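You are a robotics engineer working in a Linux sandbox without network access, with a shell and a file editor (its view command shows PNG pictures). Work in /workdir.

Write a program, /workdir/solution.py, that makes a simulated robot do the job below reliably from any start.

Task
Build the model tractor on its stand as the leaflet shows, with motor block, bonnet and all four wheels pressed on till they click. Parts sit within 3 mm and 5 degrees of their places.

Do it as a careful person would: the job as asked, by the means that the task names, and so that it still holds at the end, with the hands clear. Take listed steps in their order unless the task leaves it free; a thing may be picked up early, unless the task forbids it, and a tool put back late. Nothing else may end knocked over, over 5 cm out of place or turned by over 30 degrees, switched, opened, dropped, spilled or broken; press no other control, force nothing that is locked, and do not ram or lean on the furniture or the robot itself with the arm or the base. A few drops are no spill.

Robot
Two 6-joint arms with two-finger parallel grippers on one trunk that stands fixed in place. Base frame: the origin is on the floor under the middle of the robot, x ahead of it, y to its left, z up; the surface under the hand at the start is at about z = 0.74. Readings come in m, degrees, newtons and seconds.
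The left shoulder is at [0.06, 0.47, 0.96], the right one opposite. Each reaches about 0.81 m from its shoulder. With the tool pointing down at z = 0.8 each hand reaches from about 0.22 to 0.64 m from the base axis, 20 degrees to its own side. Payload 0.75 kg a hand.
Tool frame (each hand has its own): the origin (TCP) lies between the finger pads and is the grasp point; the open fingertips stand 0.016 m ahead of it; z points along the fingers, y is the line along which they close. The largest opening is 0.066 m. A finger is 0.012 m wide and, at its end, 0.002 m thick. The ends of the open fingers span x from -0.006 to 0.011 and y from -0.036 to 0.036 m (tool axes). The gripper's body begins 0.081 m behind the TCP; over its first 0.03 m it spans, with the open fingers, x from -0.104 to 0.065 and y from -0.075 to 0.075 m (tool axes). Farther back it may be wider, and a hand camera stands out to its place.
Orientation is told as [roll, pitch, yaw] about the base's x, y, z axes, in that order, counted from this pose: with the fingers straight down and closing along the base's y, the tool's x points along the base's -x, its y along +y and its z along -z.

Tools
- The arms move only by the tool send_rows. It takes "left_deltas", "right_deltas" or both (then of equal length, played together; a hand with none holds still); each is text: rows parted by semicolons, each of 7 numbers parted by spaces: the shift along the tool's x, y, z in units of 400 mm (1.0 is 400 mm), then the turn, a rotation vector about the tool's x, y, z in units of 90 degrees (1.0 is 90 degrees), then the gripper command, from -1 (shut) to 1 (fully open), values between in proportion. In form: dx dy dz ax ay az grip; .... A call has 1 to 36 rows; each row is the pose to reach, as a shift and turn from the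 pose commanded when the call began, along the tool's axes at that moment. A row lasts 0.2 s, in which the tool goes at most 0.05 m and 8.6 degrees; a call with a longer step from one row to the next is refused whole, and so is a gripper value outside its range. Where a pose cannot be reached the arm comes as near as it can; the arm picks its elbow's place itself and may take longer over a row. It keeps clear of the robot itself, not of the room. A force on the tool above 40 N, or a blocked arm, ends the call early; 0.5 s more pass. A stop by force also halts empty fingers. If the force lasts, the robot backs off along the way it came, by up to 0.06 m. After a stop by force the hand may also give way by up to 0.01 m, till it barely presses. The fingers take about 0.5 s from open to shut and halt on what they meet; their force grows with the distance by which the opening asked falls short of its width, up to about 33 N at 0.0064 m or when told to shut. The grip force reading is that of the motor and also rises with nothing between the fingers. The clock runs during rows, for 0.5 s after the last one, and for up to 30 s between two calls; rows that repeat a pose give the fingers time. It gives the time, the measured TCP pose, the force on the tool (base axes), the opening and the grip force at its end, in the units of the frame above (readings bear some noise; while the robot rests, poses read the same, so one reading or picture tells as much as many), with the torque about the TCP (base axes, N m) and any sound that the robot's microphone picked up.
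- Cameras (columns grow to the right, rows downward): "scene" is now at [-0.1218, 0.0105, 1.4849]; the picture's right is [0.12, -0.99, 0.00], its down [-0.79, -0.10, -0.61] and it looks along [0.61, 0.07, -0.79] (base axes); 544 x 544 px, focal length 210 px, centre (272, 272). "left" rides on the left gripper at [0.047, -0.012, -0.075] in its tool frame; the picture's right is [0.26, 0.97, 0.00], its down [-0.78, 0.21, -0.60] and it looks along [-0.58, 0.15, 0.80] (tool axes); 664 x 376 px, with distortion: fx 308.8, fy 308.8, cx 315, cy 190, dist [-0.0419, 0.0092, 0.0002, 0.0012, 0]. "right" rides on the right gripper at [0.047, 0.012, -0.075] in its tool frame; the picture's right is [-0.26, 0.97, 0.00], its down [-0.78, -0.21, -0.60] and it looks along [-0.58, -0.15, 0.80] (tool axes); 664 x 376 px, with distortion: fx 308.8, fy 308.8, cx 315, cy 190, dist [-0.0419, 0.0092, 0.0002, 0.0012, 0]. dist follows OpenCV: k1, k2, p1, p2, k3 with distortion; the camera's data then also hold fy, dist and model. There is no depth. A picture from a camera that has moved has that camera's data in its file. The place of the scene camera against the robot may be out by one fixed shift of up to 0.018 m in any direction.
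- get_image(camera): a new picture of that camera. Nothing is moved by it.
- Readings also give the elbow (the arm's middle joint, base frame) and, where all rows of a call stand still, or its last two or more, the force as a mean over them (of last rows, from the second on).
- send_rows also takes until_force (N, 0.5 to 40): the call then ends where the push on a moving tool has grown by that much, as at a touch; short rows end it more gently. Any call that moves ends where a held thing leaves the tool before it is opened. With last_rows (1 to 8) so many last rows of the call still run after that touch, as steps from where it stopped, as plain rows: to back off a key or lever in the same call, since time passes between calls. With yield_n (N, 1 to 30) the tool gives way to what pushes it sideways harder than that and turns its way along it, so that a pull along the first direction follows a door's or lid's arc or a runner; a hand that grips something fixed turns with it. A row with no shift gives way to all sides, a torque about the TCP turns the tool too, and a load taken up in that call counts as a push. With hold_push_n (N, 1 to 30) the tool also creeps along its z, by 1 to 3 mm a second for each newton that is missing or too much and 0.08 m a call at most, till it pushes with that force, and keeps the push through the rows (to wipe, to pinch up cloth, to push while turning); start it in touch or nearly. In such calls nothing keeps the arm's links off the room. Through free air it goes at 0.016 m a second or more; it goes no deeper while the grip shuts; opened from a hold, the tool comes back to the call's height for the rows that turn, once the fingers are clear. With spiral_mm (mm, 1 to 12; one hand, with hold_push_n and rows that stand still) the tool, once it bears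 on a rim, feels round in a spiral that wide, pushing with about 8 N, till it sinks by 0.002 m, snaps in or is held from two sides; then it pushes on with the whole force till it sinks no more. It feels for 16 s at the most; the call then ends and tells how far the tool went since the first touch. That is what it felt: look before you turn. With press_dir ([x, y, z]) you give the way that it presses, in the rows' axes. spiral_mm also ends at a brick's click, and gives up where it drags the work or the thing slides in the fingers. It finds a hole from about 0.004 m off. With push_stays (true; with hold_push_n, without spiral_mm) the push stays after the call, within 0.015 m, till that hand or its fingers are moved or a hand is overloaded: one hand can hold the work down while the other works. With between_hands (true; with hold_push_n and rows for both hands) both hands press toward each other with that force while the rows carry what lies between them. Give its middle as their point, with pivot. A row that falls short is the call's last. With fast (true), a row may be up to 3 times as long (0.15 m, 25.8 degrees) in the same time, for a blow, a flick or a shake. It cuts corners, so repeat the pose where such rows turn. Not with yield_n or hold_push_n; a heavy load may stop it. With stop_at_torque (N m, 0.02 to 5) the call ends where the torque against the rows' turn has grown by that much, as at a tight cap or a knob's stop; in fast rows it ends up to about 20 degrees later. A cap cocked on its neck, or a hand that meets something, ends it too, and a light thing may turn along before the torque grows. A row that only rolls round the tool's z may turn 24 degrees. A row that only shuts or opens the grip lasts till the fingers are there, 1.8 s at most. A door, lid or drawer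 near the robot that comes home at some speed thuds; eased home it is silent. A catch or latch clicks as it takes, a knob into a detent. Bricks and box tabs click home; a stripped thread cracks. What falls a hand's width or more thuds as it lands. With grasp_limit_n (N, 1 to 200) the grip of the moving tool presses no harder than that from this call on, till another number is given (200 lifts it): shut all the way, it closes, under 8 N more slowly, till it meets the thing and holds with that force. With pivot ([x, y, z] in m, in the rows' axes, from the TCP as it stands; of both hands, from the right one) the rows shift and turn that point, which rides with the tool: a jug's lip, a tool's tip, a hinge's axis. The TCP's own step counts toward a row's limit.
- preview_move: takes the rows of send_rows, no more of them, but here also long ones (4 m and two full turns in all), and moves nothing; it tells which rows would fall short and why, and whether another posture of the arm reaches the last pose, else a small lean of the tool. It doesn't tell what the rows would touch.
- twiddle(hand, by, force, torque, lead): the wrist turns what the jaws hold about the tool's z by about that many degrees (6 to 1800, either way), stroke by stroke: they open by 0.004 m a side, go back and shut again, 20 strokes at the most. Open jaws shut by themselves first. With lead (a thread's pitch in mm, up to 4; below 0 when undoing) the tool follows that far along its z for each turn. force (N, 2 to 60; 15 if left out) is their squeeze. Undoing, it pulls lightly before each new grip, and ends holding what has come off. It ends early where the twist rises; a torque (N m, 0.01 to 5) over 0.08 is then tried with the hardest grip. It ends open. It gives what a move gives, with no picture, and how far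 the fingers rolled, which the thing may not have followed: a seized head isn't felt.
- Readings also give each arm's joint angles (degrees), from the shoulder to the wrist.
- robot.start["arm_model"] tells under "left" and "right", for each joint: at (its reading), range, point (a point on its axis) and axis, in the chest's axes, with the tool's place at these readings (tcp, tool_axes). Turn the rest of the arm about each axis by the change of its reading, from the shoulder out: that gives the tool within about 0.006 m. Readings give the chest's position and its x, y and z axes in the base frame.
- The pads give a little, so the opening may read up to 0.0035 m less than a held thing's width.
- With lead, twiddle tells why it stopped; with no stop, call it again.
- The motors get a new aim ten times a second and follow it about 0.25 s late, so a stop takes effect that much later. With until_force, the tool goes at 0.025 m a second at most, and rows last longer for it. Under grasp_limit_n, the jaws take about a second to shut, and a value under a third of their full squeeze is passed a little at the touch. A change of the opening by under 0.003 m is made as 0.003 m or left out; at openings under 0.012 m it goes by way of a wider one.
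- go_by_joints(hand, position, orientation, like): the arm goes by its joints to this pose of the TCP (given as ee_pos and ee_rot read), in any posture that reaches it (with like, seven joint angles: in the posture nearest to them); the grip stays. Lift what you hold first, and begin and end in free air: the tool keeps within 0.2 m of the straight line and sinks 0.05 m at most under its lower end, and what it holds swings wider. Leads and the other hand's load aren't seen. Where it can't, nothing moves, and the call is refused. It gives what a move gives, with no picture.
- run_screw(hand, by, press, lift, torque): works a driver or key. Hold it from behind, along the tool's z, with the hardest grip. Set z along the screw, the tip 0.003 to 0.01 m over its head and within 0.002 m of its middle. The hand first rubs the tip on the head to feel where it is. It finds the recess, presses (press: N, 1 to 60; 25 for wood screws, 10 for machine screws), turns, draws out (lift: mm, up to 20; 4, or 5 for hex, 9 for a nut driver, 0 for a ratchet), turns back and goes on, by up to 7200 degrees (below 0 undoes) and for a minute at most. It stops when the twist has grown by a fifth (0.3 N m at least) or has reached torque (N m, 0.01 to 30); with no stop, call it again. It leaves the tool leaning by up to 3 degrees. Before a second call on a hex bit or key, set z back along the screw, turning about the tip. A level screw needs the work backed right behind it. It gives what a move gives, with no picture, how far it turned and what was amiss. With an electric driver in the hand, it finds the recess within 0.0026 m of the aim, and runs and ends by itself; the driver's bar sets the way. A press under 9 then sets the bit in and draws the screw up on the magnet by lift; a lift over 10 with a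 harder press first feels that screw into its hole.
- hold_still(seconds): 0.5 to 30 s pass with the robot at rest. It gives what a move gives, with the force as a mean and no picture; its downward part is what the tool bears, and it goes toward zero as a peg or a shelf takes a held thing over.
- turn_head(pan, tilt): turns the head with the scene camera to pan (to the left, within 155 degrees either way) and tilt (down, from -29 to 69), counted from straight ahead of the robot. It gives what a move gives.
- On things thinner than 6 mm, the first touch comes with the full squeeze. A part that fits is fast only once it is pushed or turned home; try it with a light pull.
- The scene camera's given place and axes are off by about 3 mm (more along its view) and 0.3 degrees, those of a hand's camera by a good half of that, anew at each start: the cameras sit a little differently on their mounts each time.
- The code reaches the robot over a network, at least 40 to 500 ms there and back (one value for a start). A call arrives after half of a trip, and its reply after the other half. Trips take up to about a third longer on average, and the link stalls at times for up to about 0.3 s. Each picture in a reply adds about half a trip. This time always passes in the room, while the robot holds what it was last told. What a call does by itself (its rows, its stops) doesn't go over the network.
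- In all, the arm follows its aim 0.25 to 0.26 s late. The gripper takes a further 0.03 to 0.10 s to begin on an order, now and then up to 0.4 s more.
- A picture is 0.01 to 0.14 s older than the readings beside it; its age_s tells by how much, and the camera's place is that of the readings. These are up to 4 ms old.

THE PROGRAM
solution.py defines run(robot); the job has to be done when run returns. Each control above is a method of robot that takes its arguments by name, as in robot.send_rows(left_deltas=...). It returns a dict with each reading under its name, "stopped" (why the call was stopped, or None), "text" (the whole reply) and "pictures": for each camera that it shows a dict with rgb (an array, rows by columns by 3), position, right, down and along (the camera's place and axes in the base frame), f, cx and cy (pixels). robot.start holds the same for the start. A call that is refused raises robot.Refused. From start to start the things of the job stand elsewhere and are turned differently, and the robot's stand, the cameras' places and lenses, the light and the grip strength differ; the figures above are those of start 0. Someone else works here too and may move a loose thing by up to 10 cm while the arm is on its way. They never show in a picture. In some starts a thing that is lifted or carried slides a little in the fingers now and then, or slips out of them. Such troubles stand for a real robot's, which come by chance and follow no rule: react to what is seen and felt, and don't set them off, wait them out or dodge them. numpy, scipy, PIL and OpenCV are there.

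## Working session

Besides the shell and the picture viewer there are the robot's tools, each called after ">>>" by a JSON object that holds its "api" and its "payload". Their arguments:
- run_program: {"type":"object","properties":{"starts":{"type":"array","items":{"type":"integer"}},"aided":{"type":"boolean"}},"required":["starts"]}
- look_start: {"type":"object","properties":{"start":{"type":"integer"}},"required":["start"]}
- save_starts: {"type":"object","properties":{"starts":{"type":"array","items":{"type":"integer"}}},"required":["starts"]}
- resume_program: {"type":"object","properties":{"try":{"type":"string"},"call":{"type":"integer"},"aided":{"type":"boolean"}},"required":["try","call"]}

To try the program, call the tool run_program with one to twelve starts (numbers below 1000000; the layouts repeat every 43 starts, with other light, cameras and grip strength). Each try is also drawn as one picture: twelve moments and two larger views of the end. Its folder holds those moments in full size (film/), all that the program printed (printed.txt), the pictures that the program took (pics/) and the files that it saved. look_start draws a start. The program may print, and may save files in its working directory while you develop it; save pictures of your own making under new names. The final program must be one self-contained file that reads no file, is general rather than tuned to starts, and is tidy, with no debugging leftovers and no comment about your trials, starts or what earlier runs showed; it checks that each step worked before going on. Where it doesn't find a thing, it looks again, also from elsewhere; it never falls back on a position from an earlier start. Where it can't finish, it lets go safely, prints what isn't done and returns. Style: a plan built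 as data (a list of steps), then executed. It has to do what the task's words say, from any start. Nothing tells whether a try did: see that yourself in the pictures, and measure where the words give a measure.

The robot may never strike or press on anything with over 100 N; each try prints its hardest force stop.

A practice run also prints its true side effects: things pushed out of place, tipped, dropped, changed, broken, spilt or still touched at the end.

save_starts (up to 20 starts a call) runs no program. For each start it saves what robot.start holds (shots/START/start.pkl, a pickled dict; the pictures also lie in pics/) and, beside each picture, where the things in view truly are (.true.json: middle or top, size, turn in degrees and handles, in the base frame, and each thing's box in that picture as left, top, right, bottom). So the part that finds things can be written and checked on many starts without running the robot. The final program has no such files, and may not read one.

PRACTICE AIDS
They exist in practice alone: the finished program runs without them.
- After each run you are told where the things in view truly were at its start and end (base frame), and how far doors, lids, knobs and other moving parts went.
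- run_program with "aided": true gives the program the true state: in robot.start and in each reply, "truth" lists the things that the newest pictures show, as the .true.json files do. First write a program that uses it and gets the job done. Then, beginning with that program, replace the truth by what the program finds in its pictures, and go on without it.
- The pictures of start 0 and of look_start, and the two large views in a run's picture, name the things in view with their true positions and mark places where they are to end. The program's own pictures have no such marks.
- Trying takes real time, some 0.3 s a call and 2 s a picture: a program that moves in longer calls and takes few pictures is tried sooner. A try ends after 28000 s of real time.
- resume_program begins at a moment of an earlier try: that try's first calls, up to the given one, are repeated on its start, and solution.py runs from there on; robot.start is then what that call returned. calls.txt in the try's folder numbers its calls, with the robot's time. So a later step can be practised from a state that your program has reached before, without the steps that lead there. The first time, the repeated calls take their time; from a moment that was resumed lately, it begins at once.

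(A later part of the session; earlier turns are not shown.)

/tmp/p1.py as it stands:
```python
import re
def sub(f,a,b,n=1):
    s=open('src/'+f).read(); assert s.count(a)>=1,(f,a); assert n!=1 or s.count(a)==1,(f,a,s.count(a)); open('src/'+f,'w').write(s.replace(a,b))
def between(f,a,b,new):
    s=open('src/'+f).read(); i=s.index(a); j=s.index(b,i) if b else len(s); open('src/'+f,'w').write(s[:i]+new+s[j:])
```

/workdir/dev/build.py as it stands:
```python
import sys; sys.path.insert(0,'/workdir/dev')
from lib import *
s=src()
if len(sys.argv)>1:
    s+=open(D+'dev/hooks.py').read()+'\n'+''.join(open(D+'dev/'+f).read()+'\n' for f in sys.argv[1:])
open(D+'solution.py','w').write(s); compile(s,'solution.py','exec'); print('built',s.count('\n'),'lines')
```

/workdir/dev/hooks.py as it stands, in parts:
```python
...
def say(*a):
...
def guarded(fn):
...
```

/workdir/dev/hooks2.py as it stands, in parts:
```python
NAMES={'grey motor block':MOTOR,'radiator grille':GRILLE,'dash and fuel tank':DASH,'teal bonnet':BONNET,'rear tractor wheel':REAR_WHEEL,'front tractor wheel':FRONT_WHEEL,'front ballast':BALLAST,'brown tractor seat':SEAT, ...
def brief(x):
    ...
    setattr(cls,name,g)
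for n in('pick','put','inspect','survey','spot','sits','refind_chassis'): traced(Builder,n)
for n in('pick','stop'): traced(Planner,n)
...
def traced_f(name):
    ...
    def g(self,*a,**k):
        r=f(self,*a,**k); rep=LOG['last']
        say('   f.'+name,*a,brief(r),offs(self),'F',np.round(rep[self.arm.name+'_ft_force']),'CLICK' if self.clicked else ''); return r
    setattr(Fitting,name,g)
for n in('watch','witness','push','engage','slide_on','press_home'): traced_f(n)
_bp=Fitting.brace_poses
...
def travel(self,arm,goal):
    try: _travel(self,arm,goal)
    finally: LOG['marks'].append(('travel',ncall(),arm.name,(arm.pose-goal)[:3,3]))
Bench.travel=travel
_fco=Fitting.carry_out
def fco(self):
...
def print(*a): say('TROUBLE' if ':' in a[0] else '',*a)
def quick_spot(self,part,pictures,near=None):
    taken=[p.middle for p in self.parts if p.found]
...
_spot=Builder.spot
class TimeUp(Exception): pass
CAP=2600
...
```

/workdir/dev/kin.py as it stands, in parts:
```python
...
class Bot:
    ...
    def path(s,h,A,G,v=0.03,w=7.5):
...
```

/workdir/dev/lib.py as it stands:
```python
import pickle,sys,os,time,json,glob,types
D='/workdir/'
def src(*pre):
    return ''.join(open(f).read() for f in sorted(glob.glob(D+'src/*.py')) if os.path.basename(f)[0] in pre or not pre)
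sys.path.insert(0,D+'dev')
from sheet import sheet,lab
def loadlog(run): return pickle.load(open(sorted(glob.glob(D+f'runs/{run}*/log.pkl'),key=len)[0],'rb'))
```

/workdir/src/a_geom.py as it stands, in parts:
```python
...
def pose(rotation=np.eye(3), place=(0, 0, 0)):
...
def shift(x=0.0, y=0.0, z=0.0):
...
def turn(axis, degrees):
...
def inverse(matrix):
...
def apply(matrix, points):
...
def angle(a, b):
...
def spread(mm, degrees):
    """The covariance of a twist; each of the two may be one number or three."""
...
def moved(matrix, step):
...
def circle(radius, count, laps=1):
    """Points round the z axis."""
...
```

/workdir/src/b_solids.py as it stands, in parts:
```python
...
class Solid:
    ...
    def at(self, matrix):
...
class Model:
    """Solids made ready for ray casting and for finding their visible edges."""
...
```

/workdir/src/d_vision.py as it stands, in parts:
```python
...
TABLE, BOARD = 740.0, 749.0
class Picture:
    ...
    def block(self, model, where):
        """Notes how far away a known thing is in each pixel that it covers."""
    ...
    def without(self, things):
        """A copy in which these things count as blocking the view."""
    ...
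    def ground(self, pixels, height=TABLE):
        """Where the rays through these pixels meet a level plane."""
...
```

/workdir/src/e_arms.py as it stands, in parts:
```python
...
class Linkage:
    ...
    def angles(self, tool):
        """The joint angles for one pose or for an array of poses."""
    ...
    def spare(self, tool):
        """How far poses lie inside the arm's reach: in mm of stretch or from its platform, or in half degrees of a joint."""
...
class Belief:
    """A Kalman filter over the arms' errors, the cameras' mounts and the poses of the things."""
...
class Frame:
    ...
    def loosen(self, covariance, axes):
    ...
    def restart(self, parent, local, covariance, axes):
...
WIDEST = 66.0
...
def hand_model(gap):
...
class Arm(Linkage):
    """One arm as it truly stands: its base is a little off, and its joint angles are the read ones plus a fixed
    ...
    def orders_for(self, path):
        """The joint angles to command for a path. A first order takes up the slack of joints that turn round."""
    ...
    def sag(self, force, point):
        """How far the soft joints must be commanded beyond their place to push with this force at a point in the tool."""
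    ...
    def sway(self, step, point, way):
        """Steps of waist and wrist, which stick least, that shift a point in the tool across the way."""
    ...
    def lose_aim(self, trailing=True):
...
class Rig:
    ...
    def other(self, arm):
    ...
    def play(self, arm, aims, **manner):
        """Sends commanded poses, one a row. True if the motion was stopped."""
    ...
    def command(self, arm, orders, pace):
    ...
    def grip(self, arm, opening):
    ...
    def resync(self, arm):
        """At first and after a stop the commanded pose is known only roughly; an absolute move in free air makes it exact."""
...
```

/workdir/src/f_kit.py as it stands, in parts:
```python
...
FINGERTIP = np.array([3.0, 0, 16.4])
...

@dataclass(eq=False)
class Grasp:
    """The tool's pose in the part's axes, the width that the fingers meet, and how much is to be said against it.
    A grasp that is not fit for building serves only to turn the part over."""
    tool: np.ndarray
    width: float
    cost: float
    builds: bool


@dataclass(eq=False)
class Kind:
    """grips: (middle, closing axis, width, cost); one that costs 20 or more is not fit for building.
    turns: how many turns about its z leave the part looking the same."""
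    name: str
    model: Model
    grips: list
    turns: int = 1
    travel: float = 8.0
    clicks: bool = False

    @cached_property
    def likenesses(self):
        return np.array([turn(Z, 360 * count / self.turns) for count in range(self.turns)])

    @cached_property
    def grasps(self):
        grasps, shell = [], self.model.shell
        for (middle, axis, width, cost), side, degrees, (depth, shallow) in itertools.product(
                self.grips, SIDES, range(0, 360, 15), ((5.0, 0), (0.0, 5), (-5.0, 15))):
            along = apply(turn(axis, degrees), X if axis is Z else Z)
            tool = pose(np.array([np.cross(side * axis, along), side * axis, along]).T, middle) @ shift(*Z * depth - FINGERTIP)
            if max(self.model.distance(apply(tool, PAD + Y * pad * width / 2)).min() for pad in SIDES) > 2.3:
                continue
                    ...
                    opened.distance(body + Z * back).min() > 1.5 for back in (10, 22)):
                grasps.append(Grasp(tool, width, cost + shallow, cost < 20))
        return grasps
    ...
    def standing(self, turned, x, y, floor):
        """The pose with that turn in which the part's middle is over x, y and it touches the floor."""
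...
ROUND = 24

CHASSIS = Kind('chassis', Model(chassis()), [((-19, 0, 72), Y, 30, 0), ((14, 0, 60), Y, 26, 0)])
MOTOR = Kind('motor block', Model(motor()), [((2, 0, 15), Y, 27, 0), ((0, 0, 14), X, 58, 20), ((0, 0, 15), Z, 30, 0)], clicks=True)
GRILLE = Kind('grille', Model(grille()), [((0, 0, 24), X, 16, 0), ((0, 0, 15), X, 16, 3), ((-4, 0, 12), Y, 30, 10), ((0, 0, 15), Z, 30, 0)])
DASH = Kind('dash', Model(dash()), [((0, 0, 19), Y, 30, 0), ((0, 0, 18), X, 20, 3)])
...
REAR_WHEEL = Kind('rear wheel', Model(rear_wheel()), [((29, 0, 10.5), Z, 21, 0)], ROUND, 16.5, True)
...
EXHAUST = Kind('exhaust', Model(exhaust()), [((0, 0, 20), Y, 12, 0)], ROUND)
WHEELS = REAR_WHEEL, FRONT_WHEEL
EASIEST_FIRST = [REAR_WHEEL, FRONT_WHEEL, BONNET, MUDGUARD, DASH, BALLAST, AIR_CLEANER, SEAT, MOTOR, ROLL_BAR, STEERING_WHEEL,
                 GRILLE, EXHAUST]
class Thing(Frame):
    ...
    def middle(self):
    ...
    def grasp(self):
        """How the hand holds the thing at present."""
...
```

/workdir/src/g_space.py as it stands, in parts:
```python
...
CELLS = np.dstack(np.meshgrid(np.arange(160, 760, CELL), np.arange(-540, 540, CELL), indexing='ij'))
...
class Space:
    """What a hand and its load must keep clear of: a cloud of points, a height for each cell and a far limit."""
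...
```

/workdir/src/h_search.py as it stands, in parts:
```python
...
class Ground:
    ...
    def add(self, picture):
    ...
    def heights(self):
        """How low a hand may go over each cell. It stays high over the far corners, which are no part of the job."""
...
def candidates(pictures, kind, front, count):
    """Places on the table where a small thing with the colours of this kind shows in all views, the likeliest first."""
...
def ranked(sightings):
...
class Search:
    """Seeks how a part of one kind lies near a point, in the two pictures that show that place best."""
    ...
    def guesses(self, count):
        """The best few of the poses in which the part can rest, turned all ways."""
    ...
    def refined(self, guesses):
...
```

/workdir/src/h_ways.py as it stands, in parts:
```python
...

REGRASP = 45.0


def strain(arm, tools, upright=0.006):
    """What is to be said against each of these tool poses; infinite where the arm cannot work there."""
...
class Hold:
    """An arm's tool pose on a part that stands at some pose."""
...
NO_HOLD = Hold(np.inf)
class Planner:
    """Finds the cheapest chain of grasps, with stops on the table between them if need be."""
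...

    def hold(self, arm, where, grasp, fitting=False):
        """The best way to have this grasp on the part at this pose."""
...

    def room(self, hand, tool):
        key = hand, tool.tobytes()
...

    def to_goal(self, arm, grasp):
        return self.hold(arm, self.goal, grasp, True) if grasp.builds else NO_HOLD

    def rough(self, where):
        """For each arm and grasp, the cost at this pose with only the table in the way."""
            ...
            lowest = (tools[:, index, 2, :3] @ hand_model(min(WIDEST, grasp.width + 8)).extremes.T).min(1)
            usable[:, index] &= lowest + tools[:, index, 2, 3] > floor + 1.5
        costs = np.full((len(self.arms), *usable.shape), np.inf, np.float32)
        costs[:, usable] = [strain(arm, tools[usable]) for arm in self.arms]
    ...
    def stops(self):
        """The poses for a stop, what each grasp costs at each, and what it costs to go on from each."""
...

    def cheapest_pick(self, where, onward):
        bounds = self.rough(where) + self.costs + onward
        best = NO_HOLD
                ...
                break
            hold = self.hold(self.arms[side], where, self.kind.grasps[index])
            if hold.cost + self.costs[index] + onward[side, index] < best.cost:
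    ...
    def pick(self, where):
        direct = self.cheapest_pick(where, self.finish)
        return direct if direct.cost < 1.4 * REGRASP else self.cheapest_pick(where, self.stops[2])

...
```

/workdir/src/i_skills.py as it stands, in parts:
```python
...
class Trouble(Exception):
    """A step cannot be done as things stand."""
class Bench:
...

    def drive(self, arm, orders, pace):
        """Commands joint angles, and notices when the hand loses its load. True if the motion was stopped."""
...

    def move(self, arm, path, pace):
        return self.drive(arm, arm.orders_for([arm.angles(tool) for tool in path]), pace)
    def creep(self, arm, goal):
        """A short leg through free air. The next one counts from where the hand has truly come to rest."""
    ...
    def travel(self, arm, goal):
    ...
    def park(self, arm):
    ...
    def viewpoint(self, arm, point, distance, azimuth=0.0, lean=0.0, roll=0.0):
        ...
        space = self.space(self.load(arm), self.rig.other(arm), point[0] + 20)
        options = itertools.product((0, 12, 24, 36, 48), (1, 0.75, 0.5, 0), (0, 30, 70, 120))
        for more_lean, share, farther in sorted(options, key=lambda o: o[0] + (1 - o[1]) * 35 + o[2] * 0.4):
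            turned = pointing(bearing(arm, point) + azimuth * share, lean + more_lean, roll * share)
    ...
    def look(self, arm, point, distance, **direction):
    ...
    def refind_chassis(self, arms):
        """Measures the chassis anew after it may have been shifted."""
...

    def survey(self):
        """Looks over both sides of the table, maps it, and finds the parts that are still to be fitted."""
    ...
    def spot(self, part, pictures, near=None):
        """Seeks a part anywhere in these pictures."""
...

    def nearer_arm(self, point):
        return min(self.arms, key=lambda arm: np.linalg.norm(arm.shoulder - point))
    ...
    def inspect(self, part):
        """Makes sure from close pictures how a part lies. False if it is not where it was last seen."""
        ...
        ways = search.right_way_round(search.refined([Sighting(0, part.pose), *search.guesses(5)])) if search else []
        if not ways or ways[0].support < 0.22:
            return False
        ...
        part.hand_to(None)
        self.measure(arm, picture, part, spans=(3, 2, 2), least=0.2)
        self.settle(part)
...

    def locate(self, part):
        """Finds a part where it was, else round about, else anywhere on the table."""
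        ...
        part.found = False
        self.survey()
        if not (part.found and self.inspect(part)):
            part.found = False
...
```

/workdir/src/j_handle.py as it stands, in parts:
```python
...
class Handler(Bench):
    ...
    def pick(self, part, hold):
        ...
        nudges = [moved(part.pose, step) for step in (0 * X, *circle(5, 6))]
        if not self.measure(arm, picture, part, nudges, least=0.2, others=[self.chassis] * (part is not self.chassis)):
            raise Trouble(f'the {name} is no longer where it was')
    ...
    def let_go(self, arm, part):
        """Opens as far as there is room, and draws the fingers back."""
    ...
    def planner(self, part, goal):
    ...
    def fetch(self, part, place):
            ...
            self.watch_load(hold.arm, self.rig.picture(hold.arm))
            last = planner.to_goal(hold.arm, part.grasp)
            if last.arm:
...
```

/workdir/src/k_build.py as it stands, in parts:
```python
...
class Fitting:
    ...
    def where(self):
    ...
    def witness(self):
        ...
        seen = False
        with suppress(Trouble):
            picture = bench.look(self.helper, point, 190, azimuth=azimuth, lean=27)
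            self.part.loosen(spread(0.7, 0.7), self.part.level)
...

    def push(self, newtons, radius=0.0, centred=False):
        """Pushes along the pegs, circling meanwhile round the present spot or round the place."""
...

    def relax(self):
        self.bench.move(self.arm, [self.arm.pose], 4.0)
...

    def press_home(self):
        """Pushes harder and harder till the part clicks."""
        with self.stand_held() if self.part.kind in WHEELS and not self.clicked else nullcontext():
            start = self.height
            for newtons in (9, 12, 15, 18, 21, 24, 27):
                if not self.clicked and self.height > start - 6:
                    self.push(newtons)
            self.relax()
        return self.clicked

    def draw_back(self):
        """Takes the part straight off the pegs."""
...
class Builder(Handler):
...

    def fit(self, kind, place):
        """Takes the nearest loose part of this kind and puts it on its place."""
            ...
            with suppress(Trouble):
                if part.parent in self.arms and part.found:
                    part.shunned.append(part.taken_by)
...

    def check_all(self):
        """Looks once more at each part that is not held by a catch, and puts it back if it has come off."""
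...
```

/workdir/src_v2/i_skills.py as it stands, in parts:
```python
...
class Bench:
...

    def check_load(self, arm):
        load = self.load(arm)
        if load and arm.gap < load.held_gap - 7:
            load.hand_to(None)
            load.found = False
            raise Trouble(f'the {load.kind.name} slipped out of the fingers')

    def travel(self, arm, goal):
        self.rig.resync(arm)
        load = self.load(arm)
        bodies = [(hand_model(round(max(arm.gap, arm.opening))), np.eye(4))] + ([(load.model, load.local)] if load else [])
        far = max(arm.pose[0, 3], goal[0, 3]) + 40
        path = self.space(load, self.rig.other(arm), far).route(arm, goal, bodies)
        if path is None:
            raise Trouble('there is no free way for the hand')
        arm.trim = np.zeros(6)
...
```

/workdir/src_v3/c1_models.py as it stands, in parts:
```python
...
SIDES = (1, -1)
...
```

View /workdir/v/m.png

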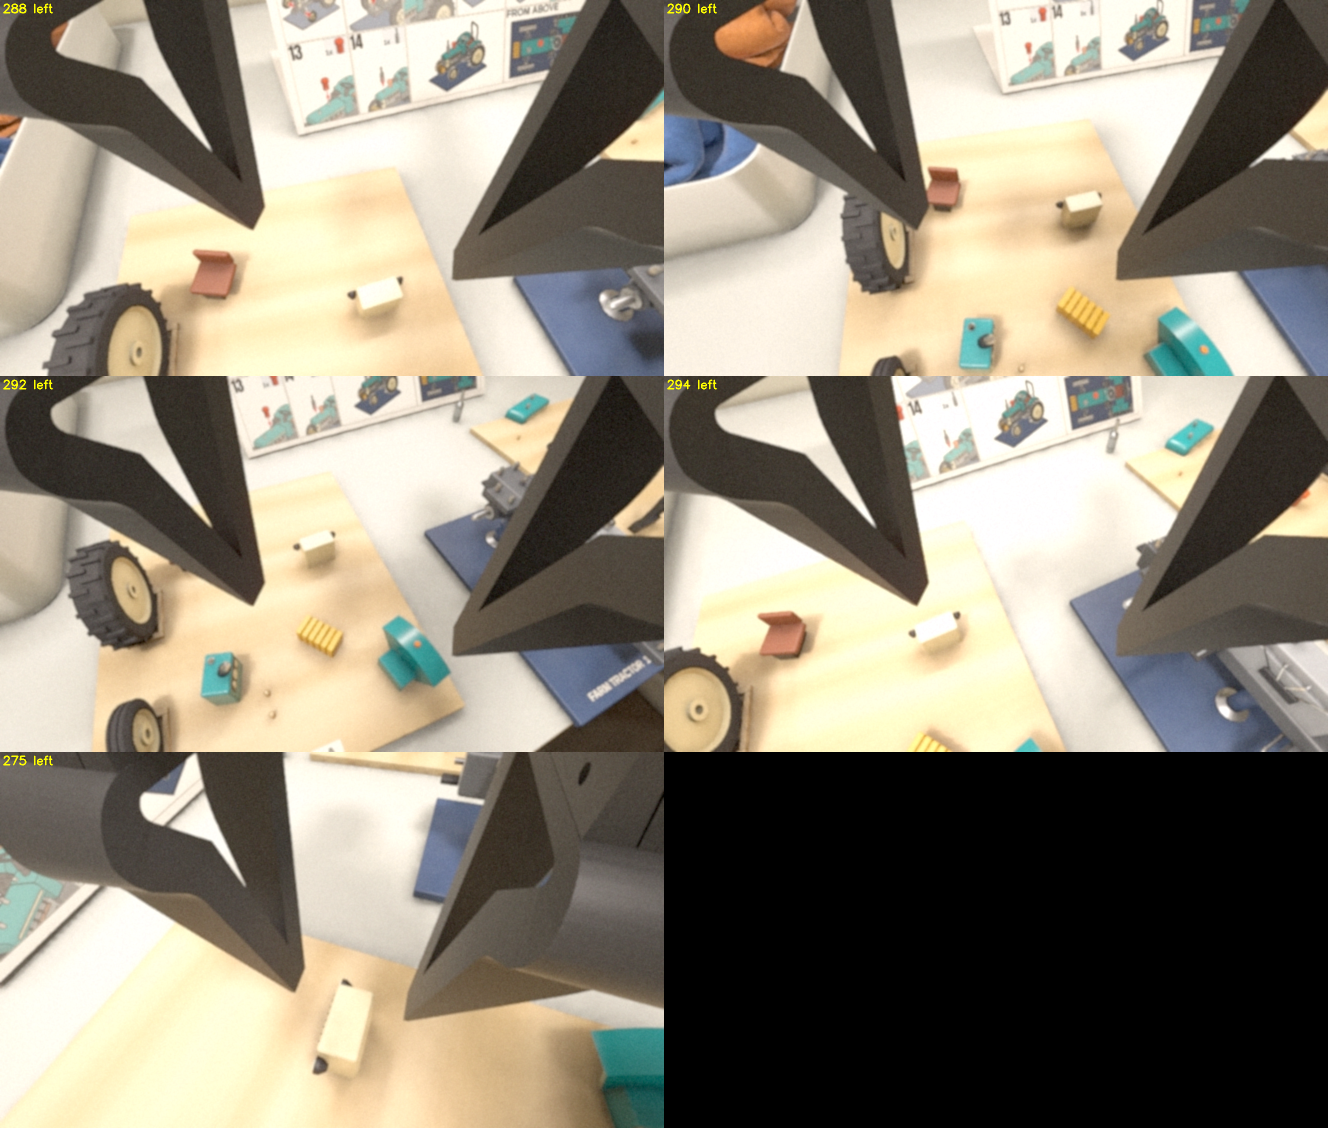

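```bash
cd /workdir && cat > /tmp/e3.py <<'EOF'
exec(open('/tmp/p1.py').read())
between('i_skills.py','    def drive(','    def move(','''    def check_load(self, arm):
        """Notices when the hand has lost its load, which is then taken to lie below it."""
        load = self.load(arm)
        if load and arm.gap < load.held_gap - 7:
            below = load.kind.standing(pose(load.pose[:3, :3]), *load.middle[:2], BOARD)
            load.restart(None, below, spread(20, 20), below)
            raise Trouble(f'the {load.kind.name} slipped out of the fingers')

    def drive(self, arm, orders, pace):
        """Commands joint angles. True if the motion was stopped."""
        stopped = self.rig.command(arm, orders, pace)
        self.check_load(arm)
        return stopped

''')
sub('i_skills.py',"itertools.product((0, 12, 24, 36, 48), (1, 0.75, 0.5, 0), (0, 30, 70, 120))","itertools.product(range(-36, 49, 12), (1, 0.75, 0.5, 0), (0, 30, 70, 120))")
sub('i_skills.py',"key=lambda o: o[0] + (1 - o[1])","key=lambda o: abs(o[0]) + (1 - o[1])")
between('i_skills.py','    def survey(','    def nearer_arm(','''    def overview(self):
        """Pictures of both sides of the table."""
        pictures = []
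        for arm in self.arms[::-1]:
            self.park(self.rig.other(arm))
            for x, y in ((370, 90), (470, 170), (610, 160), (600, 340), (460, 370), (310, 400), (300, 230)):
                pictures.append(self.look(arm, (x, arm.side * y, BOARD), 270).without([self.chassis]))
        return pictures

    def survey(self, pictures):
        """Notes where these pictures show the parts that are still to be fitted."""
        pictures = [picture.without([]) for picture in pictures]
        loose = sorted((part for part in self.parts if part.place is None), key=lambda part: EASIEST_FIRST.index(part.kind))
        for part in loose:
            part.found = False
        for part in loose:
            for sighting in self.sightings(part, pictures)[:1]:
                self.assume(part, sighting)
                for picture in pictures:
                    picture.block(part.model, part.pose)

    def sightings(self, part, pictures, near=None):
        """Where these pictures may show a part, the likeliest first."""
        sightings = []
        for point in candidates(pictures, part.kind, self.ground.front, 9):
            search = Search(pictures, part.kind, point)
            if search.pictures and (near is None or np.linalg.norm((point - near)[:2]) < 170):
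                sightings = ranked(sightings + [search.refined(search.guesses(2))])
                if sightings[0].support > 0.36 * part.kind.contrast:
                    break
        return [sighting for sighting in sightings if sighting.support > 0.17 * part.kind.contrast]

    def assume(self, part, sighting):
        part.found = True
        part.restart(None, sighting.pose, spread(4, 6), sighting.pose)

''')
sub('i_skills.py',"ways[0].support < 0.22:","ways[0].support < 0.22 * part.kind.contrast:")
sub('i_skills.py',"spans=(3, 2, 2), least=0.2)","spans=(3, 2, 2), least=0.2 * part.kind.contrast)")
between('i_skills.py','    def locate(',None,'''    def confirm(self, part, sightings):
        """Looks closely at the likeliest sightings till one proves to be the part."""
        for sighting in sightings[:3]:
            self.assume(part, sighting)
            if self.inspect(part):
                return True
        part.found = False
        return False

    def locate(self, part):
        """Finds a part where it was last, else round about, else anywhere on the table."""
        if part.found:
            point, arm = np.r_[part.middle[:2], BOARD], self.nearer_arm(part.middle)
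            if self.inspect(part):
                return
            part.found = False
            pictures = [self.look(arm, point + step, 270).without(self.things) for step in circle(70, 4)]
            if self.confirm(part, self.sightings(part, pictures, point)):
                return
        pictures = self.overview()
        self.survey(pictures)
        others = [thing for thing in self.things if thing is not part]
        if not any(self.confirm(part, self.sightings(part, [picture.without(things) for picture in pictures]))
                   for things in (others, [])):
            raise Trouble(f'the {part.kind.name} is not to be seen')
''')
sub('k_build.py',"        self.survey()\n",'''        pictures = self.overview()
        for picture in pictures:
            self.ground.add(picture)
        self.floor, self.far = self.ground.heights(), self.ground.front + 385
        self.survey(pictures)
''')
sub('k_build.py',"if part.parent in self.arms and part.found:","if part.parent in self.arms:")
sub('j_handle.py',"nudges, least=0.2, others","nudges, least=0.2 * part.kind.contrast,\n                            others")
sub('f_kit.py',"    clicks: bool = False\n","    clicks: bool = False\n    contrast: float = 1.0\n")
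sub('f_kit.py','''looking the same."""''','''looking the same. travel: how far it goes onto its pegs.
    contrast: how well its edges show against a board."""''')
sub('f_kit.py',"[((0, 0, 24), X, 16, 0), ((0, 0, 15), X, 16, 3), ((-4, 0, 12), Y, 30, 10), ((0, 0, 15), Z, 30, 0)])",
 "[((-6.5, 0, 22), Y, 30, 0), ((-4, 0, 12), Y, 30, 5), ((0, 0, 22), X, 16, 19),\n                                          ((0, 0, 15), X, 16, 19), ((0, 0, 15), Z, 30, 0)], contrast=0.7)")
# leeway for real holds
between('h_ways.py','    def hold(','    def room(','''    def hold(self, arm, where, grasp, fitting=False, leeway=0.0):
        """The best way to have this grasp on the part at this pose. What was planned with a margin is later
        allowed some leeway."""
        wheres = where @ self.kind.likenesses
        costs = strain(arm, wheres @ grasp.tool, 0.03 if fitting else 0.006)
        hand = hand_model(min(WIDEST, grasp.width + (4 if fitting else 8)))
        for index in np.argsort(costs)[:min(6, (costs < 150).sum())]:
            tool, room = wheres[index] @ grasp.tool, 15.0
            for near in (tool, tool @ shift(z=-22), moved(tool, where[:3, 2] * 14 if fitting else Z * 14)):
                room = room if room < 0.5 - leeway else min(room, self.room(hand, near))
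            if room >= 0.5 - leeway:
                return Hold(costs[index] + 5 * max(0, 4 - room), arm, wheres[index], tool, grasp)
        return NO_HOLD

''')
sub('h_ways.py',"def to_goal(self, arm, grasp):\n        return self.hold(arm, self.goal, grasp, True)","def to_goal(self, arm, grasp, leeway=0.0):\n        return self.hold(arm, self.goal, grasp, True, leeway)")
sub('h_ways.py',"def rough(self, where):","def rough(self, where, leeway=0.0):")
sub('h_ways.py',"> floor + 1.5\n","> floor + 1.5 - leeway\n")
sub('h_ways.py',"def cheapest_pick(self, where, onward):\n        bounds = self.rough(where)","def cheapest_pick(self, where, onward, leeway=0.0):\n        bounds = self.rough(where, leeway)")
sub('h_ways.py',"where, self.kind.grasps[index])","where, self.kind.grasps[index], leeway=leeway)")
sub('h_ways.py','''        direct = self.cheapest_pick(where, self.finish)
        return direct if direct.cost < 1.4 * REGRASP else self.cheapest_pick(where, self.stops[2])''','''        direct = self.cheapest_pick(where, self.finish, LEEWAY)
        return direct if direct.cost < 1.4 * REGRASP else self.cheapest_pick(where, self.stops[2], LEEWAY)''')
sub('h_ways.py',"REGRASP = 45.0\n","REGRASP, LEEWAY = 45.0, 1.8\n")
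sub('j_handle.py',"planner.to_goal(hold.arm, part.grasp)","planner.to_goal(hold.arm, part.grasp, LEEWAY)")
# engage
between('k_build.py','    def push(','    def relax(','''    def push(self, newtons, radius=0.0):
        """Pushes along the pegs, circling meanwhile round the present spot."""
        arm, point = self.arm, self.part.local[:3, 3]
        order = arm.orders_for([arm.joints])[-1] + arm.sag(-self.way * newtons, point)
        steps = circle(radius * np.linspace(0.3, 1.7, 17).clip(0, 1), 17, 2) @ self.where[:3, :3].T if radius else []
        laps = [order + arm.sway(step, point, self.way) + arm.sag(0.2 * step, point) for step in steps]
        self.bench.drive(arm, [order, *laps, order], 5.0)

    def feel(self, **manner):
        """Lets the robot press lightly along the pegs by itself."""
        arm = self.arm
        self.rig.play(arm, [arm.aim] * 10, hold_push_n=4, press_dir=(-self.way @ arm.aim[:3, :3]).tolist(), **manner)
        arm.lose_aim()
        self.bench.check_load(arm)

    def engage(self):
        """Lowers the part from just over the pegs and, if it lands on them, feels round. True if it has gone on."""
        for clearance in (11, 4):
            self.bench.creep(self.arm, self.tool_at(self.tip + clearance))
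        self.bench.move(self.arm, [self.tool_at(self.tip)], 3.0)
        self.feel()
        if self.height > self.tip - 3.5:
            self.feel(spiral_mm=4)
        self.rig.resync(self.arm)
        self.bench.chassis.loosen(spread((1, 1, 0), (0, 0, 0.5)), self.bench.chassis.pose)
        return self.height <= self.tip - 3

    def slide_on(self):
        """True if the part has gone all the way down, or as far as its catch."""
        for newtons, radius in ((4, 0.0), (6, 1.5), (8, 2.5)):
            if not self.clicked and (newtons < 5 or self.height > 2.5):
                self.push(newtons, radius)
        self.relax()
        self.watch()
        return self.clicked or (self.height < (4.5 if self.part.kind.clicks else 2.5) and np.linalg.norm(self.offset[:2, 3]) < 4)

''')
between('k_build.py','    def press_home(','    def draw_back(','''    def press_home(self):
        """Pushes harder and harder till the part clicks."""
        start = self.height
        for newtons in (9, 12, 15, 18, 21, 24, 27):
            if not self.clicked and self.height > start - 6:
                self.push(newtons)
        self.relax()
        return self.clicked

''')
sub('k_build.py','''            with suppress(Trouble):
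                if self.engage()''','''            with suppress(Trouble), self.stand_held() if self.part.kind in WHEELS else nullcontext():
                if self.engage()''')
sub('k_build.py','''        try:
            yield
        finally:''','''        try:
            bench.chassis.loosen(spread((1, 1, 0), (0, 0, 0.5)), bench.chassis.pose)
            self.watch()
            yield
        finally:''')
EOF
python3 /tmp/e3.py && python3 - <<'EOF'
s=open('/workdir/dev/hooks2.py').read()
s=s.replace("('pick','put','inspect','survey','spot','sits','refind_chassis')","('pick','put','inspect','survey','sits','refind_chassis')")
s=s.replace("('watch','witness','push','engage'","('watch','witness','push','feel','engage'")
s=s.replace("say('   f.'+name,*a,brief(r)","say('   f.'+name,*a,*k,brief(r)")
i=s.index("def quick_spot"); j=s.index("class TimeUp")
s=s[:i]+'''_sightings=Builder.sightings
def sightings(self,part,pictures,near=None):
    t=time.process_time(); r=_sightings(self,part,pictures,near)
    say('< sightings',part.kind.name,*['%s %.0f/%.2f'%(apply(x.pose,part.model.middle).round(),x.score,x.support) for x in r[:3]],'cpu%.1f'%(time.process_time()-t)); return r
Builder.sightings=sightings
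def quick_sightings(self,part,pictures,near=None):
    taken=[p.middle for p in self.parts if p.found and p is not part and p.place is None]
    pts=[np.array(t['centre'])*1000 for t in self.rig.robot.all_truth[::-1] if NAMES.get(t['name']) is part.kind]
    pts=[p for p in pts if all(np.linalg.norm(p-q)>25 for q in taken) and p[2]<797]
    if not pts or near is not None: return sightings(self,part,pictures,near)
    search=Search(pictures,part.kind,pts[0])
    return [search.refined(search.guesses(2))] if search.pictures else []
'''+s[j:]
open('/workdir/dev/hooks2.py','w').write(s)
open('/workdir/dev/x5.py','w').write('Builder.sightings=quick_sightings\nATTEMPTS=3\nrun=guarded(dev_run)\n')
EOF
python3 dev/build.py && sed -n '/def carry_out(self):/,/^class Builder/p' src/k_build.py; cat dev/k4.py
```

```text
built 2388 lines
    def carry_out(self):
        bench, name = self.bench, self.part.kind.name
        bench.park(self.helper)
        bench.travel(self.arm, self.tool_at(self.tip + 20))
        for attempt in range(3):
            seen = self.watch()
            if attempt or not seen or self.part.kind is REAR_WHEEL:
                seen = self.witness() or seen
            if not seen:
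                raise Trouble('the chassis is not where it was')
            with suppress(Trouble), self.stand_held() if self.part.kind in WHEELS else nullcontext():
                if self.engage() and self.slide_on() and (not self.part.kind.clicks or self.press_home()):
                    return
            if self.part.parent is not self.arm:
                break
            self.draw_back()
        raise Trouble(f'the {name} does not go on')


class Builder(Handler):
import sys; sys.path.insert(0,'/workdir/dev')
from lib import *
exec(src()); np.set_printoptions(precision=1,suppress=True,linewidth=170)
start=pickle.load(open('/workdir/shots/2/start.pkl','rb')); B=Belief(); arms=[Arm(n,start,B) for n in('left','right')]
solids=list(CHASSIS.model.solids); stages=[]
for s in PLAN:
    for p in s.places:
        stages.append((s.kind,p,Model(solids).shell)); solids=solids+[x.at(p) for x in s.kind.model.solids]
print(' '*16,*[f'{k.name[:7]:>8}' for k,_,_ in stages])
for x,y,yaw in eval(sys.argv[1]):
    C=shift(x,y,TABLE)@turn(Z,yaw); out=[]
    for kind,p,shell in stages:
        pl=Planner(arms,kind,C@p,None,Space([apply(C,shell)],np.full(CELLS.shape[:2],TABLE),700))
        txt=''
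        for a,arm in enumerate(arms):
            i=(pl.finish[a]+pl.costs).argmin(); h=pl.to_goal(arm,kind.grasps[i])
            txt+=(f'{angle(h.tool[:3,2],-Z):2.0f}'+('*' if pl.costs[i]>7 else ' ') if h.arm else '-- ')
        out.append(txt)
    print(f'{x:4} {y:4} {yaw:5} ',*[f'{o:>8}' for o in out],flush=True)
```

```bash
cd /workdir && cat > /tmp/e4.py <<'EOF'
exec(open('/tmp/p1.py').read())
between('k_build.py','''    def carry_out(self):
        bench, name''','class Builder(Handler)','''    def attempt(self):
        """True if the part has been put on; otherwise it is over the pegs again."""
        with self.stand_held() if self.part.kind in WHEELS else nullcontext():
            done = self.engage() and self.slide_on() and (not self.part.kind.clicks or self.press_home())
            if not done:
                self.draw_back()
        return done

    def carry_out(self):
        self.bench.park(self.helper)
        self.bench.travel(self.arm, self.tool_at(self.tip + 20))
        for attempt in range(4):
            seen = self.watch()
            if attempt or not seen or self.part.kind is REAR_WHEEL:
                seen = self.witness() or seen
            if not seen:
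                raise Trouble('the chassis is not where it was')
            if self.attempt():
                return
        raise Trouble(f'the {self.part.kind.name} does not go on')


''')
between('k_build.py','    def fit(self, kind, place):','    def check_all(','''    def put_on(self, part, place):
        """Puts a loose part on its place, and gives that place as the part has been turned."""
        hold = self.fetch(part, place)
        place = inverse(self.chassis.pose) @ hold.where
        try:
            Fitting(self, part, place).carry_out()
        except Trouble:
            if part.parent is hold.arm:
                part.shunned.append(hold.grasp)
            elif np.linalg.norm((part.pose - hold.where)[:2, 3]) < 15:
                self.sits(part, place)
            raise
        self.let_go(hold.arm, part)
        if not part.kind.clicks and not self.sits(part, place, hold.arm):
            raise Trouble(f'the {part.kind.name} does not sit on its place')
        return place

    def fit(self, kind, place):
        """Takes the nearest loose part of this kind and puts it on its place."""
        part = min((part for part in self.parts if part.kind is kind and part.place is None),
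                   key=lambda part: np.linalg.norm(part.middle - apply(self.chassis.pose, place[:3, 3])))
        try:
            self.mount(part, self.put_on(part, place))
        except Trouble:
            part.failures += 1
            with suppress(Trouble):
                if part.parent in self.arms:
                    self.set_aside(part, self.planner(part, self.chassis.pose @ place))
            raise
        if kind in WHEELS:
            with suppress(Trouble):
                self.refind_chassis([self.nearer_arm(apply(self.chassis.pose, place[:3, 3]))])

''')
EOF
python3 /tmp/e4.py && python3 dev/build.py && cat > dev/k4.py <<'EOF'
import sys; sys.path.insert(0,'/workdir/dev')
from lib import *
exec(src()); np.set_printoptions(precision=1,suppress=True,linewidth=170)
start=pickle.load(open('/workdir/shots/2/start.pkl','rb')); B=Belief(); arms=[Arm(n,start,B) for n in('left','right')]
solids=list(CHASSIS.model.solids); stages=[]
for s in PLAN[2:-1]:
    kind,p=s.details
    stages.append((kind,p,Model(solids).shell)); solids=solids+[x.at(p) for x in kind.model.solids]
print(' '*14,*[f'{k.name[:9]:>11}' for k,_,_ in stages])
for x,y,yaw in eval(sys.argv[1]):
    C=shift(x,y,TABLE)@turn(Z,yaw); out=[]
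    for kind,p,shell in stages:
        pl=Planner(arms,kind,C@p,None,Space([apply(C,shell)],np.full(CELLS.shape[:2],TABLE),700),[])
        txt=''
        for a,arm in enumerate(arms):
            i=(pl.finish[a]+pl.costs).argmin(); h=pl.to_goal(arm,kind.grasps[i])
            txt+=(f'{angle(h.tool[:3,2],-Z):2.0f}/{kind.grasps[i].width:<2.0f} ' if h.arm else ' --   ')
        out.append(txt[:-1])
    print(f'{x:4}{y:4}{yaw:5} ',*[f'{o:>11}' for o in out],flush=True)
EOF
export OMP_NUM_THREADS=1 OPENBLAS_NUM_THREADS=1; time python3 dev/k4.py '[(350,0,180),(392,0,180),(420,35,180),(350,0,0),(392,-40,0),(378,-45,-7),(350,0,90)]'
```

```text
built 2402 lines
                 motor blo      grille        dash      bonnet   rear whee   rear whee   front whe   front whe     ballast        seat    mudguard    mudguard    roll bar   steering    air clean     exhaust
 350   0  180   0/27  0/27  0/30  0/30  0/30  0/30  0/33  0/33 30/21  0/21  0/21 30/21  0/48  0/48  0/48  0/48  0/34  0/34 15/30 15/30 15/28  --    --   15/28 15/49 15/49  9/33  9/33  0/16  0/16  0/12  0/12
 392   0  180   0/27  0/27  0/30  0/30 15/30 15/30  0/33  0/33 30/21  0/21  0/21 30/21 15/48  0/48  0/48 15/48  0/34  0/34 30/30 15/30  --    --    --    --   30/49 30/49  9/33  9/33  0/16 15/16  0/12  0/12
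 420  35  180   0/27 15/27  0/30 15/30 15/30 30/30  0/33 15/33 30/21 15/21  0/21  --    0/48  0/48  0/48 30/48  0/34  0/34 15/30  --    --    --    --    --   30/49 45/49  9/33 22/33  0/16 15/16  0/12 15/12
 350   0    0   0/27  0/27 15/30 15/30  0/30  0/30  0/33  0/33  0/21  0/21  0/21  0/21  0/48  --    --    0/48 15/34 15/34  0/30  0/30 15/28 15/28 15/28 15/28  0/49  0/49  6/33  6/33  0/16  0/16 15/12 15/12
 392 -40    0  30/27  0/27 30/30 15/30 15/30  0/30 30/33  0/33  0/21  0/21 30/21  0/21 15/48 15/48  --    0/48  --   15/34 15/30  0/30  --   15/28 15/28 15/28 15/49  0/49 13/33  6/33 15/16  0/16 30/12 15/12
 378 -45   -7  30/27  0/27 30/30  0/30 15/30  0/30 30/33  0/33  0/21  0/21 15/21  0/21 15/48 15/48  --    0/48  --    0/34  0/30  0/30  --   15/28 15/28 15/28  0/49  0/49 10/33  6/33 15/16  0/16 30/12  0/12
 350   0   90   0/27  0/27  0/30 15/30  0/30  0/30  0/33 15/33  0/21  0/21 15/21  0/21 15/48 15/48  0/48 15/48  0/34 15/34 15/30  0/30  --   15/28  --   15/28 30/49  0/49  9/33  6/33  0/16  0/16  0/12 15/12
real	5m30.144s
user	5m23.789s
sys	0m5.021s
```

```bash
cd /workdir && cat > /tmp/e5.py <<'EOF'
exec(open('/tmp/p1.py').read())
between('f_kit.py','@dataclass(eq=False)\nclass Grasp','    @cached_property\n    def likenesses','''@dataclass
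class Grip:
    """Two faces of a part that the fingers can take, and how much is to be said against them.
    A grip that is not fit for building serves only to turn the part over."""
    middle: tuple
    axis: np.ndarray
    width: float
    cost: float = 0.0
    builds: bool = True


@dataclass(eq=False)
class Grasp:
    """A grip from one direction: tool is the tool's pose in the part's axes."""
    tool: np.ndarray
    width: float
    cost: float
    builds: bool


@dataclass(eq=False)
class Kind:
    """turns: how many turns about its z leave the part looking the same. travel: how far it goes onto its pegs.
    contrast: how well its edges show against a board."""
    name: str
    model: Model
    grips: list
    turns: int = 1
    travel: float = 8.0
    clicks: bool = False
    contrast: float = 1.0

''')
between('f_kit.py','        for (middle, axis, width, cost), side','            along = apply','''        for grip, side, degrees, (depth, shallow) in itertools.product(
                self.grips, SIDES, range(0, 360, 15), ((5.0, 0), (0.0, 5), (-5.0, 15))):
            middle, axis, width = grip.middle, grip.axis, grip.width
''')
sub('f_kit.py',"Grasp(tool, width, cost + shallow, cost < 20)","Grasp(tool, width, grip.cost + shallow, grip.builds)")
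between('f_kit.py',"CHASSIS = Kind(","WHEELS = ",'''CHASSIS = Kind('chassis', Model(chassis()), [Grip((-19, 0, 72), Y, 30), Grip((14, 0, 60), Y, 26)])
MOTOR = Kind('motor block', Model(motor()), [Grip((2, 0, 15), Y, 27), Grip((0, 0, 14), X, 58, 15, False),
                                             Grip((0, 0, 15), Z, 30, 0, False)], clicks=True)
GRILLE = Kind('grille', Model(grille()), [Grip((-6.5, 0, 22), Y, 30), Grip((-4, 0, 12), Y, 30, 5), Grip((0, 0, 15), X, 16, 0, False),
                                          Grip((0, 0, 15), Z, 30, 0, False)], contrast=0.7)
DASH = Kind('dash', Model(dash()), [Grip((0, 0, 19), Y, 30), Grip((0, 0, 18), X, 20, 3)])
BONNET = Kind('bonnet', Model(bonnet()), [Grip((-5, 0, 7), Y, 33), Grip((0, 0, 7), Z, 14, 0, False)], clicks=True)
REAR_WHEEL = Kind('rear wheel', Model(rear_wheel()), [Grip((29, 0, 10.5), Z, 21)], ROUND, 16.5, True)
FRONT_WHEEL = Kind('front wheel', Model(front_wheel()), [Grip((0, 0, 6.5), Y, 48), Grip((14, 0, 6.5), Z, 13, 10)], ROUND, 9.6, True)
BALLAST = Kind('ballast', Model(ballast()), [Grip((0, 0, 11), Y, 34), Grip((4, 0, 11), Y, 34, 6), Grip((0, 0, 11), X, 18),
                                             Grip((0, 0, 9), Z, 18, 0, False)], 2)
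SEAT = Kind('seat', Model(seat()), [Grip((-2, 0, 16), Y, 30), Grip((0, 0, 14), X, 27, 20)])
MUDGUARD = Kind('mudguard', Model(mudguard()), [Grip((0, -2, 10), X, 28), Grip((0, 16, 26), X, 56, 90), Grip((0, 16, 30), Y, 18, 70)])
ROLL_BAR = Kind('roll bar', Model(roll_bar()), [Grip((0, 0, 58), Y, 49, 15), Grip((0, 0, 29), Y, 38, 5), Grip((0, 0, 6), Y, 38),
                                                Grip((0, 0, 6), X, 10)], 2)
STEERING_WHEEL = Kind('steering wheel', Model(steering_wheel()), [Grip((0, 0, 15), Y, 33)], ROUND)
AIR_CLEANER = Kind('air cleaner', Model(air_cleaner()), [Grip((0, 0, 17), Y, 16)], ROUND)
EXHAUST = Kind('exhaust', Model(exhaust()), [Grip((0, 0, 20), Y, 12)], ROUND)
''')
EOF
python3 /tmp/e5.py && python3 dev/build.py && cat > dev/k8.py <<'EOF'
import sys; sys.path.insert(0,'/workdir/dev')
from lib import *
exec(src()); np.set_printoptions(precision=1,suppress=True,linewidth=170)
start=pickle.load(open('/workdir/shots/2/start.pkl','rb')); B=Belief(); arms=[Arm(n,start,B) for n in('left','right')]
solids=list(CHASSIS.model.solids)
for s in PLAN[2:-1]:
    kind,p=s.details
    if s.name==sys.argv[1]: break
    solids=solids+[x.at(p) for x in kind.model.solids]
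shell=Model(solids).shell
C=shift(350,0,TABLE); sp=Space([apply(C,shell)],np.full(CELLS.shape[:2],TABLE),700)
for g in kind.grasps:
    t=C@p@g.tool
    if t[2,2]>-.3 or g.cost>40: continue
    h=hand_model(g.width+4); r=[sp.room(h,n) for n in(t,t@shift(z=-22),moved(t,Z*14))]
    if min(r)>-1.5:
        out=[]
        for x,y,yaw in eval(sys.argv[2]):
            t=shift(x,y,TABLE)@turn(Z,yaw)@p@g.tool
            out.append(max(min(a.spare(n) for n in(t,t@shift(z=-30),moved(t,Z*30))) for a in arms))
        print(g.width,g.cost,apply(g.tool,FINGERTIP),g.tool[:3,2],g.tool[:3,0],np.array(r),np.array(out))
EOF
export OMP_NUM_THREADS=1 OPENBLAS_NUM_THREADS=1; python3 dev/k8.py 'fit the left mudguard' '[(x,0,180) for x in (350,360,370,380,390,400)]'
python3 - <<'EOF'
import json,glob
for s in range(43):
    f=glob.glob(f'/workdir/shots/{s}/**/*scene*.true.json',recursive=True)
    if not f: continue
    d=json.load(open(f[0])); d=d if isinstance(d,list) else d.get('things',d)
    c=[t for t in d if 'chassis' in t['name']]; l=[t for t in d if 'leaflet' in t['name']]
    print(s,[round(v*1000) for v in c[0]['centre'][:2]],round((c[0]['yaw']-90+180)%360-180) if c else None, [round(v*1000) for v in l[0]['centre'][:1]] if l else '',end=' | ')
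EOF
```

```text
built 2414 lines
28 0.0 [ 0.  -0.7  5.2] [ 0.   0.3 -1. ] [ 0.  -1.  -0.3] [0.7 4.8 6. ] [ 16.5  10.3   4.1  -2.3  -8.8 -15.3]
28 5.0 [ 0. -2. 10.] [ 0.   0.3 -1. ] [ 0.  -1.  -0.3] [1.7 4.7 5.6] [ 16.6  10.4   4.2  -2.2  -8.7 -15.2]
0 [418, -15] -180  | 1 [468, 35] -180  | 2 [468, -15] -180  | 3 [543, 13] -6  | 4 [502, 37] 157  | 5 [468, -15] -180  | 6 [388, 52] -19  | 7 [468, -15] -180  | 8 [439, 23] 179  | 9 [466, -4] 172  | 10 [501, 32] 3  | 11 [468, -15] -180  | 12 [417, 32] -6  | 13 [434, 55] -9  | 14 [372, 22] -18  | 15 [434, -12] 1  | 16 [470, 5] 5  | 17 [445, -30] -168  | 18 [468, 24] 0  | 19 [418, 35] -180  | 20 [482, -40] 178  | 21 [468, -65] -180  | 22 [425, -40] -180  | 23 [468, -15] -180  | 24 [352, 47] 15  | 25 [392, 35] 179  | 26 [387, -9] -89  | 27 [418, 35] -180  | 28 [418, 35] -180  | 29 [468, 35] -180  | 30 [468, -15] -180  | 31 [508, 29] 5  | 32 [475, 63] 179  | 33 [450, -71] -165  | 34 [418, 35] -180  | 35 [392, 25] -175  | 36 [479, 33] -167  | 37 [468, -15] -180  | 38 [354, 51] 178  | 39 [418, 35] -180  | 40 [468, -15] -180  | 41 [418, 35] -180  | 42 [468, -15] -180  | 
```

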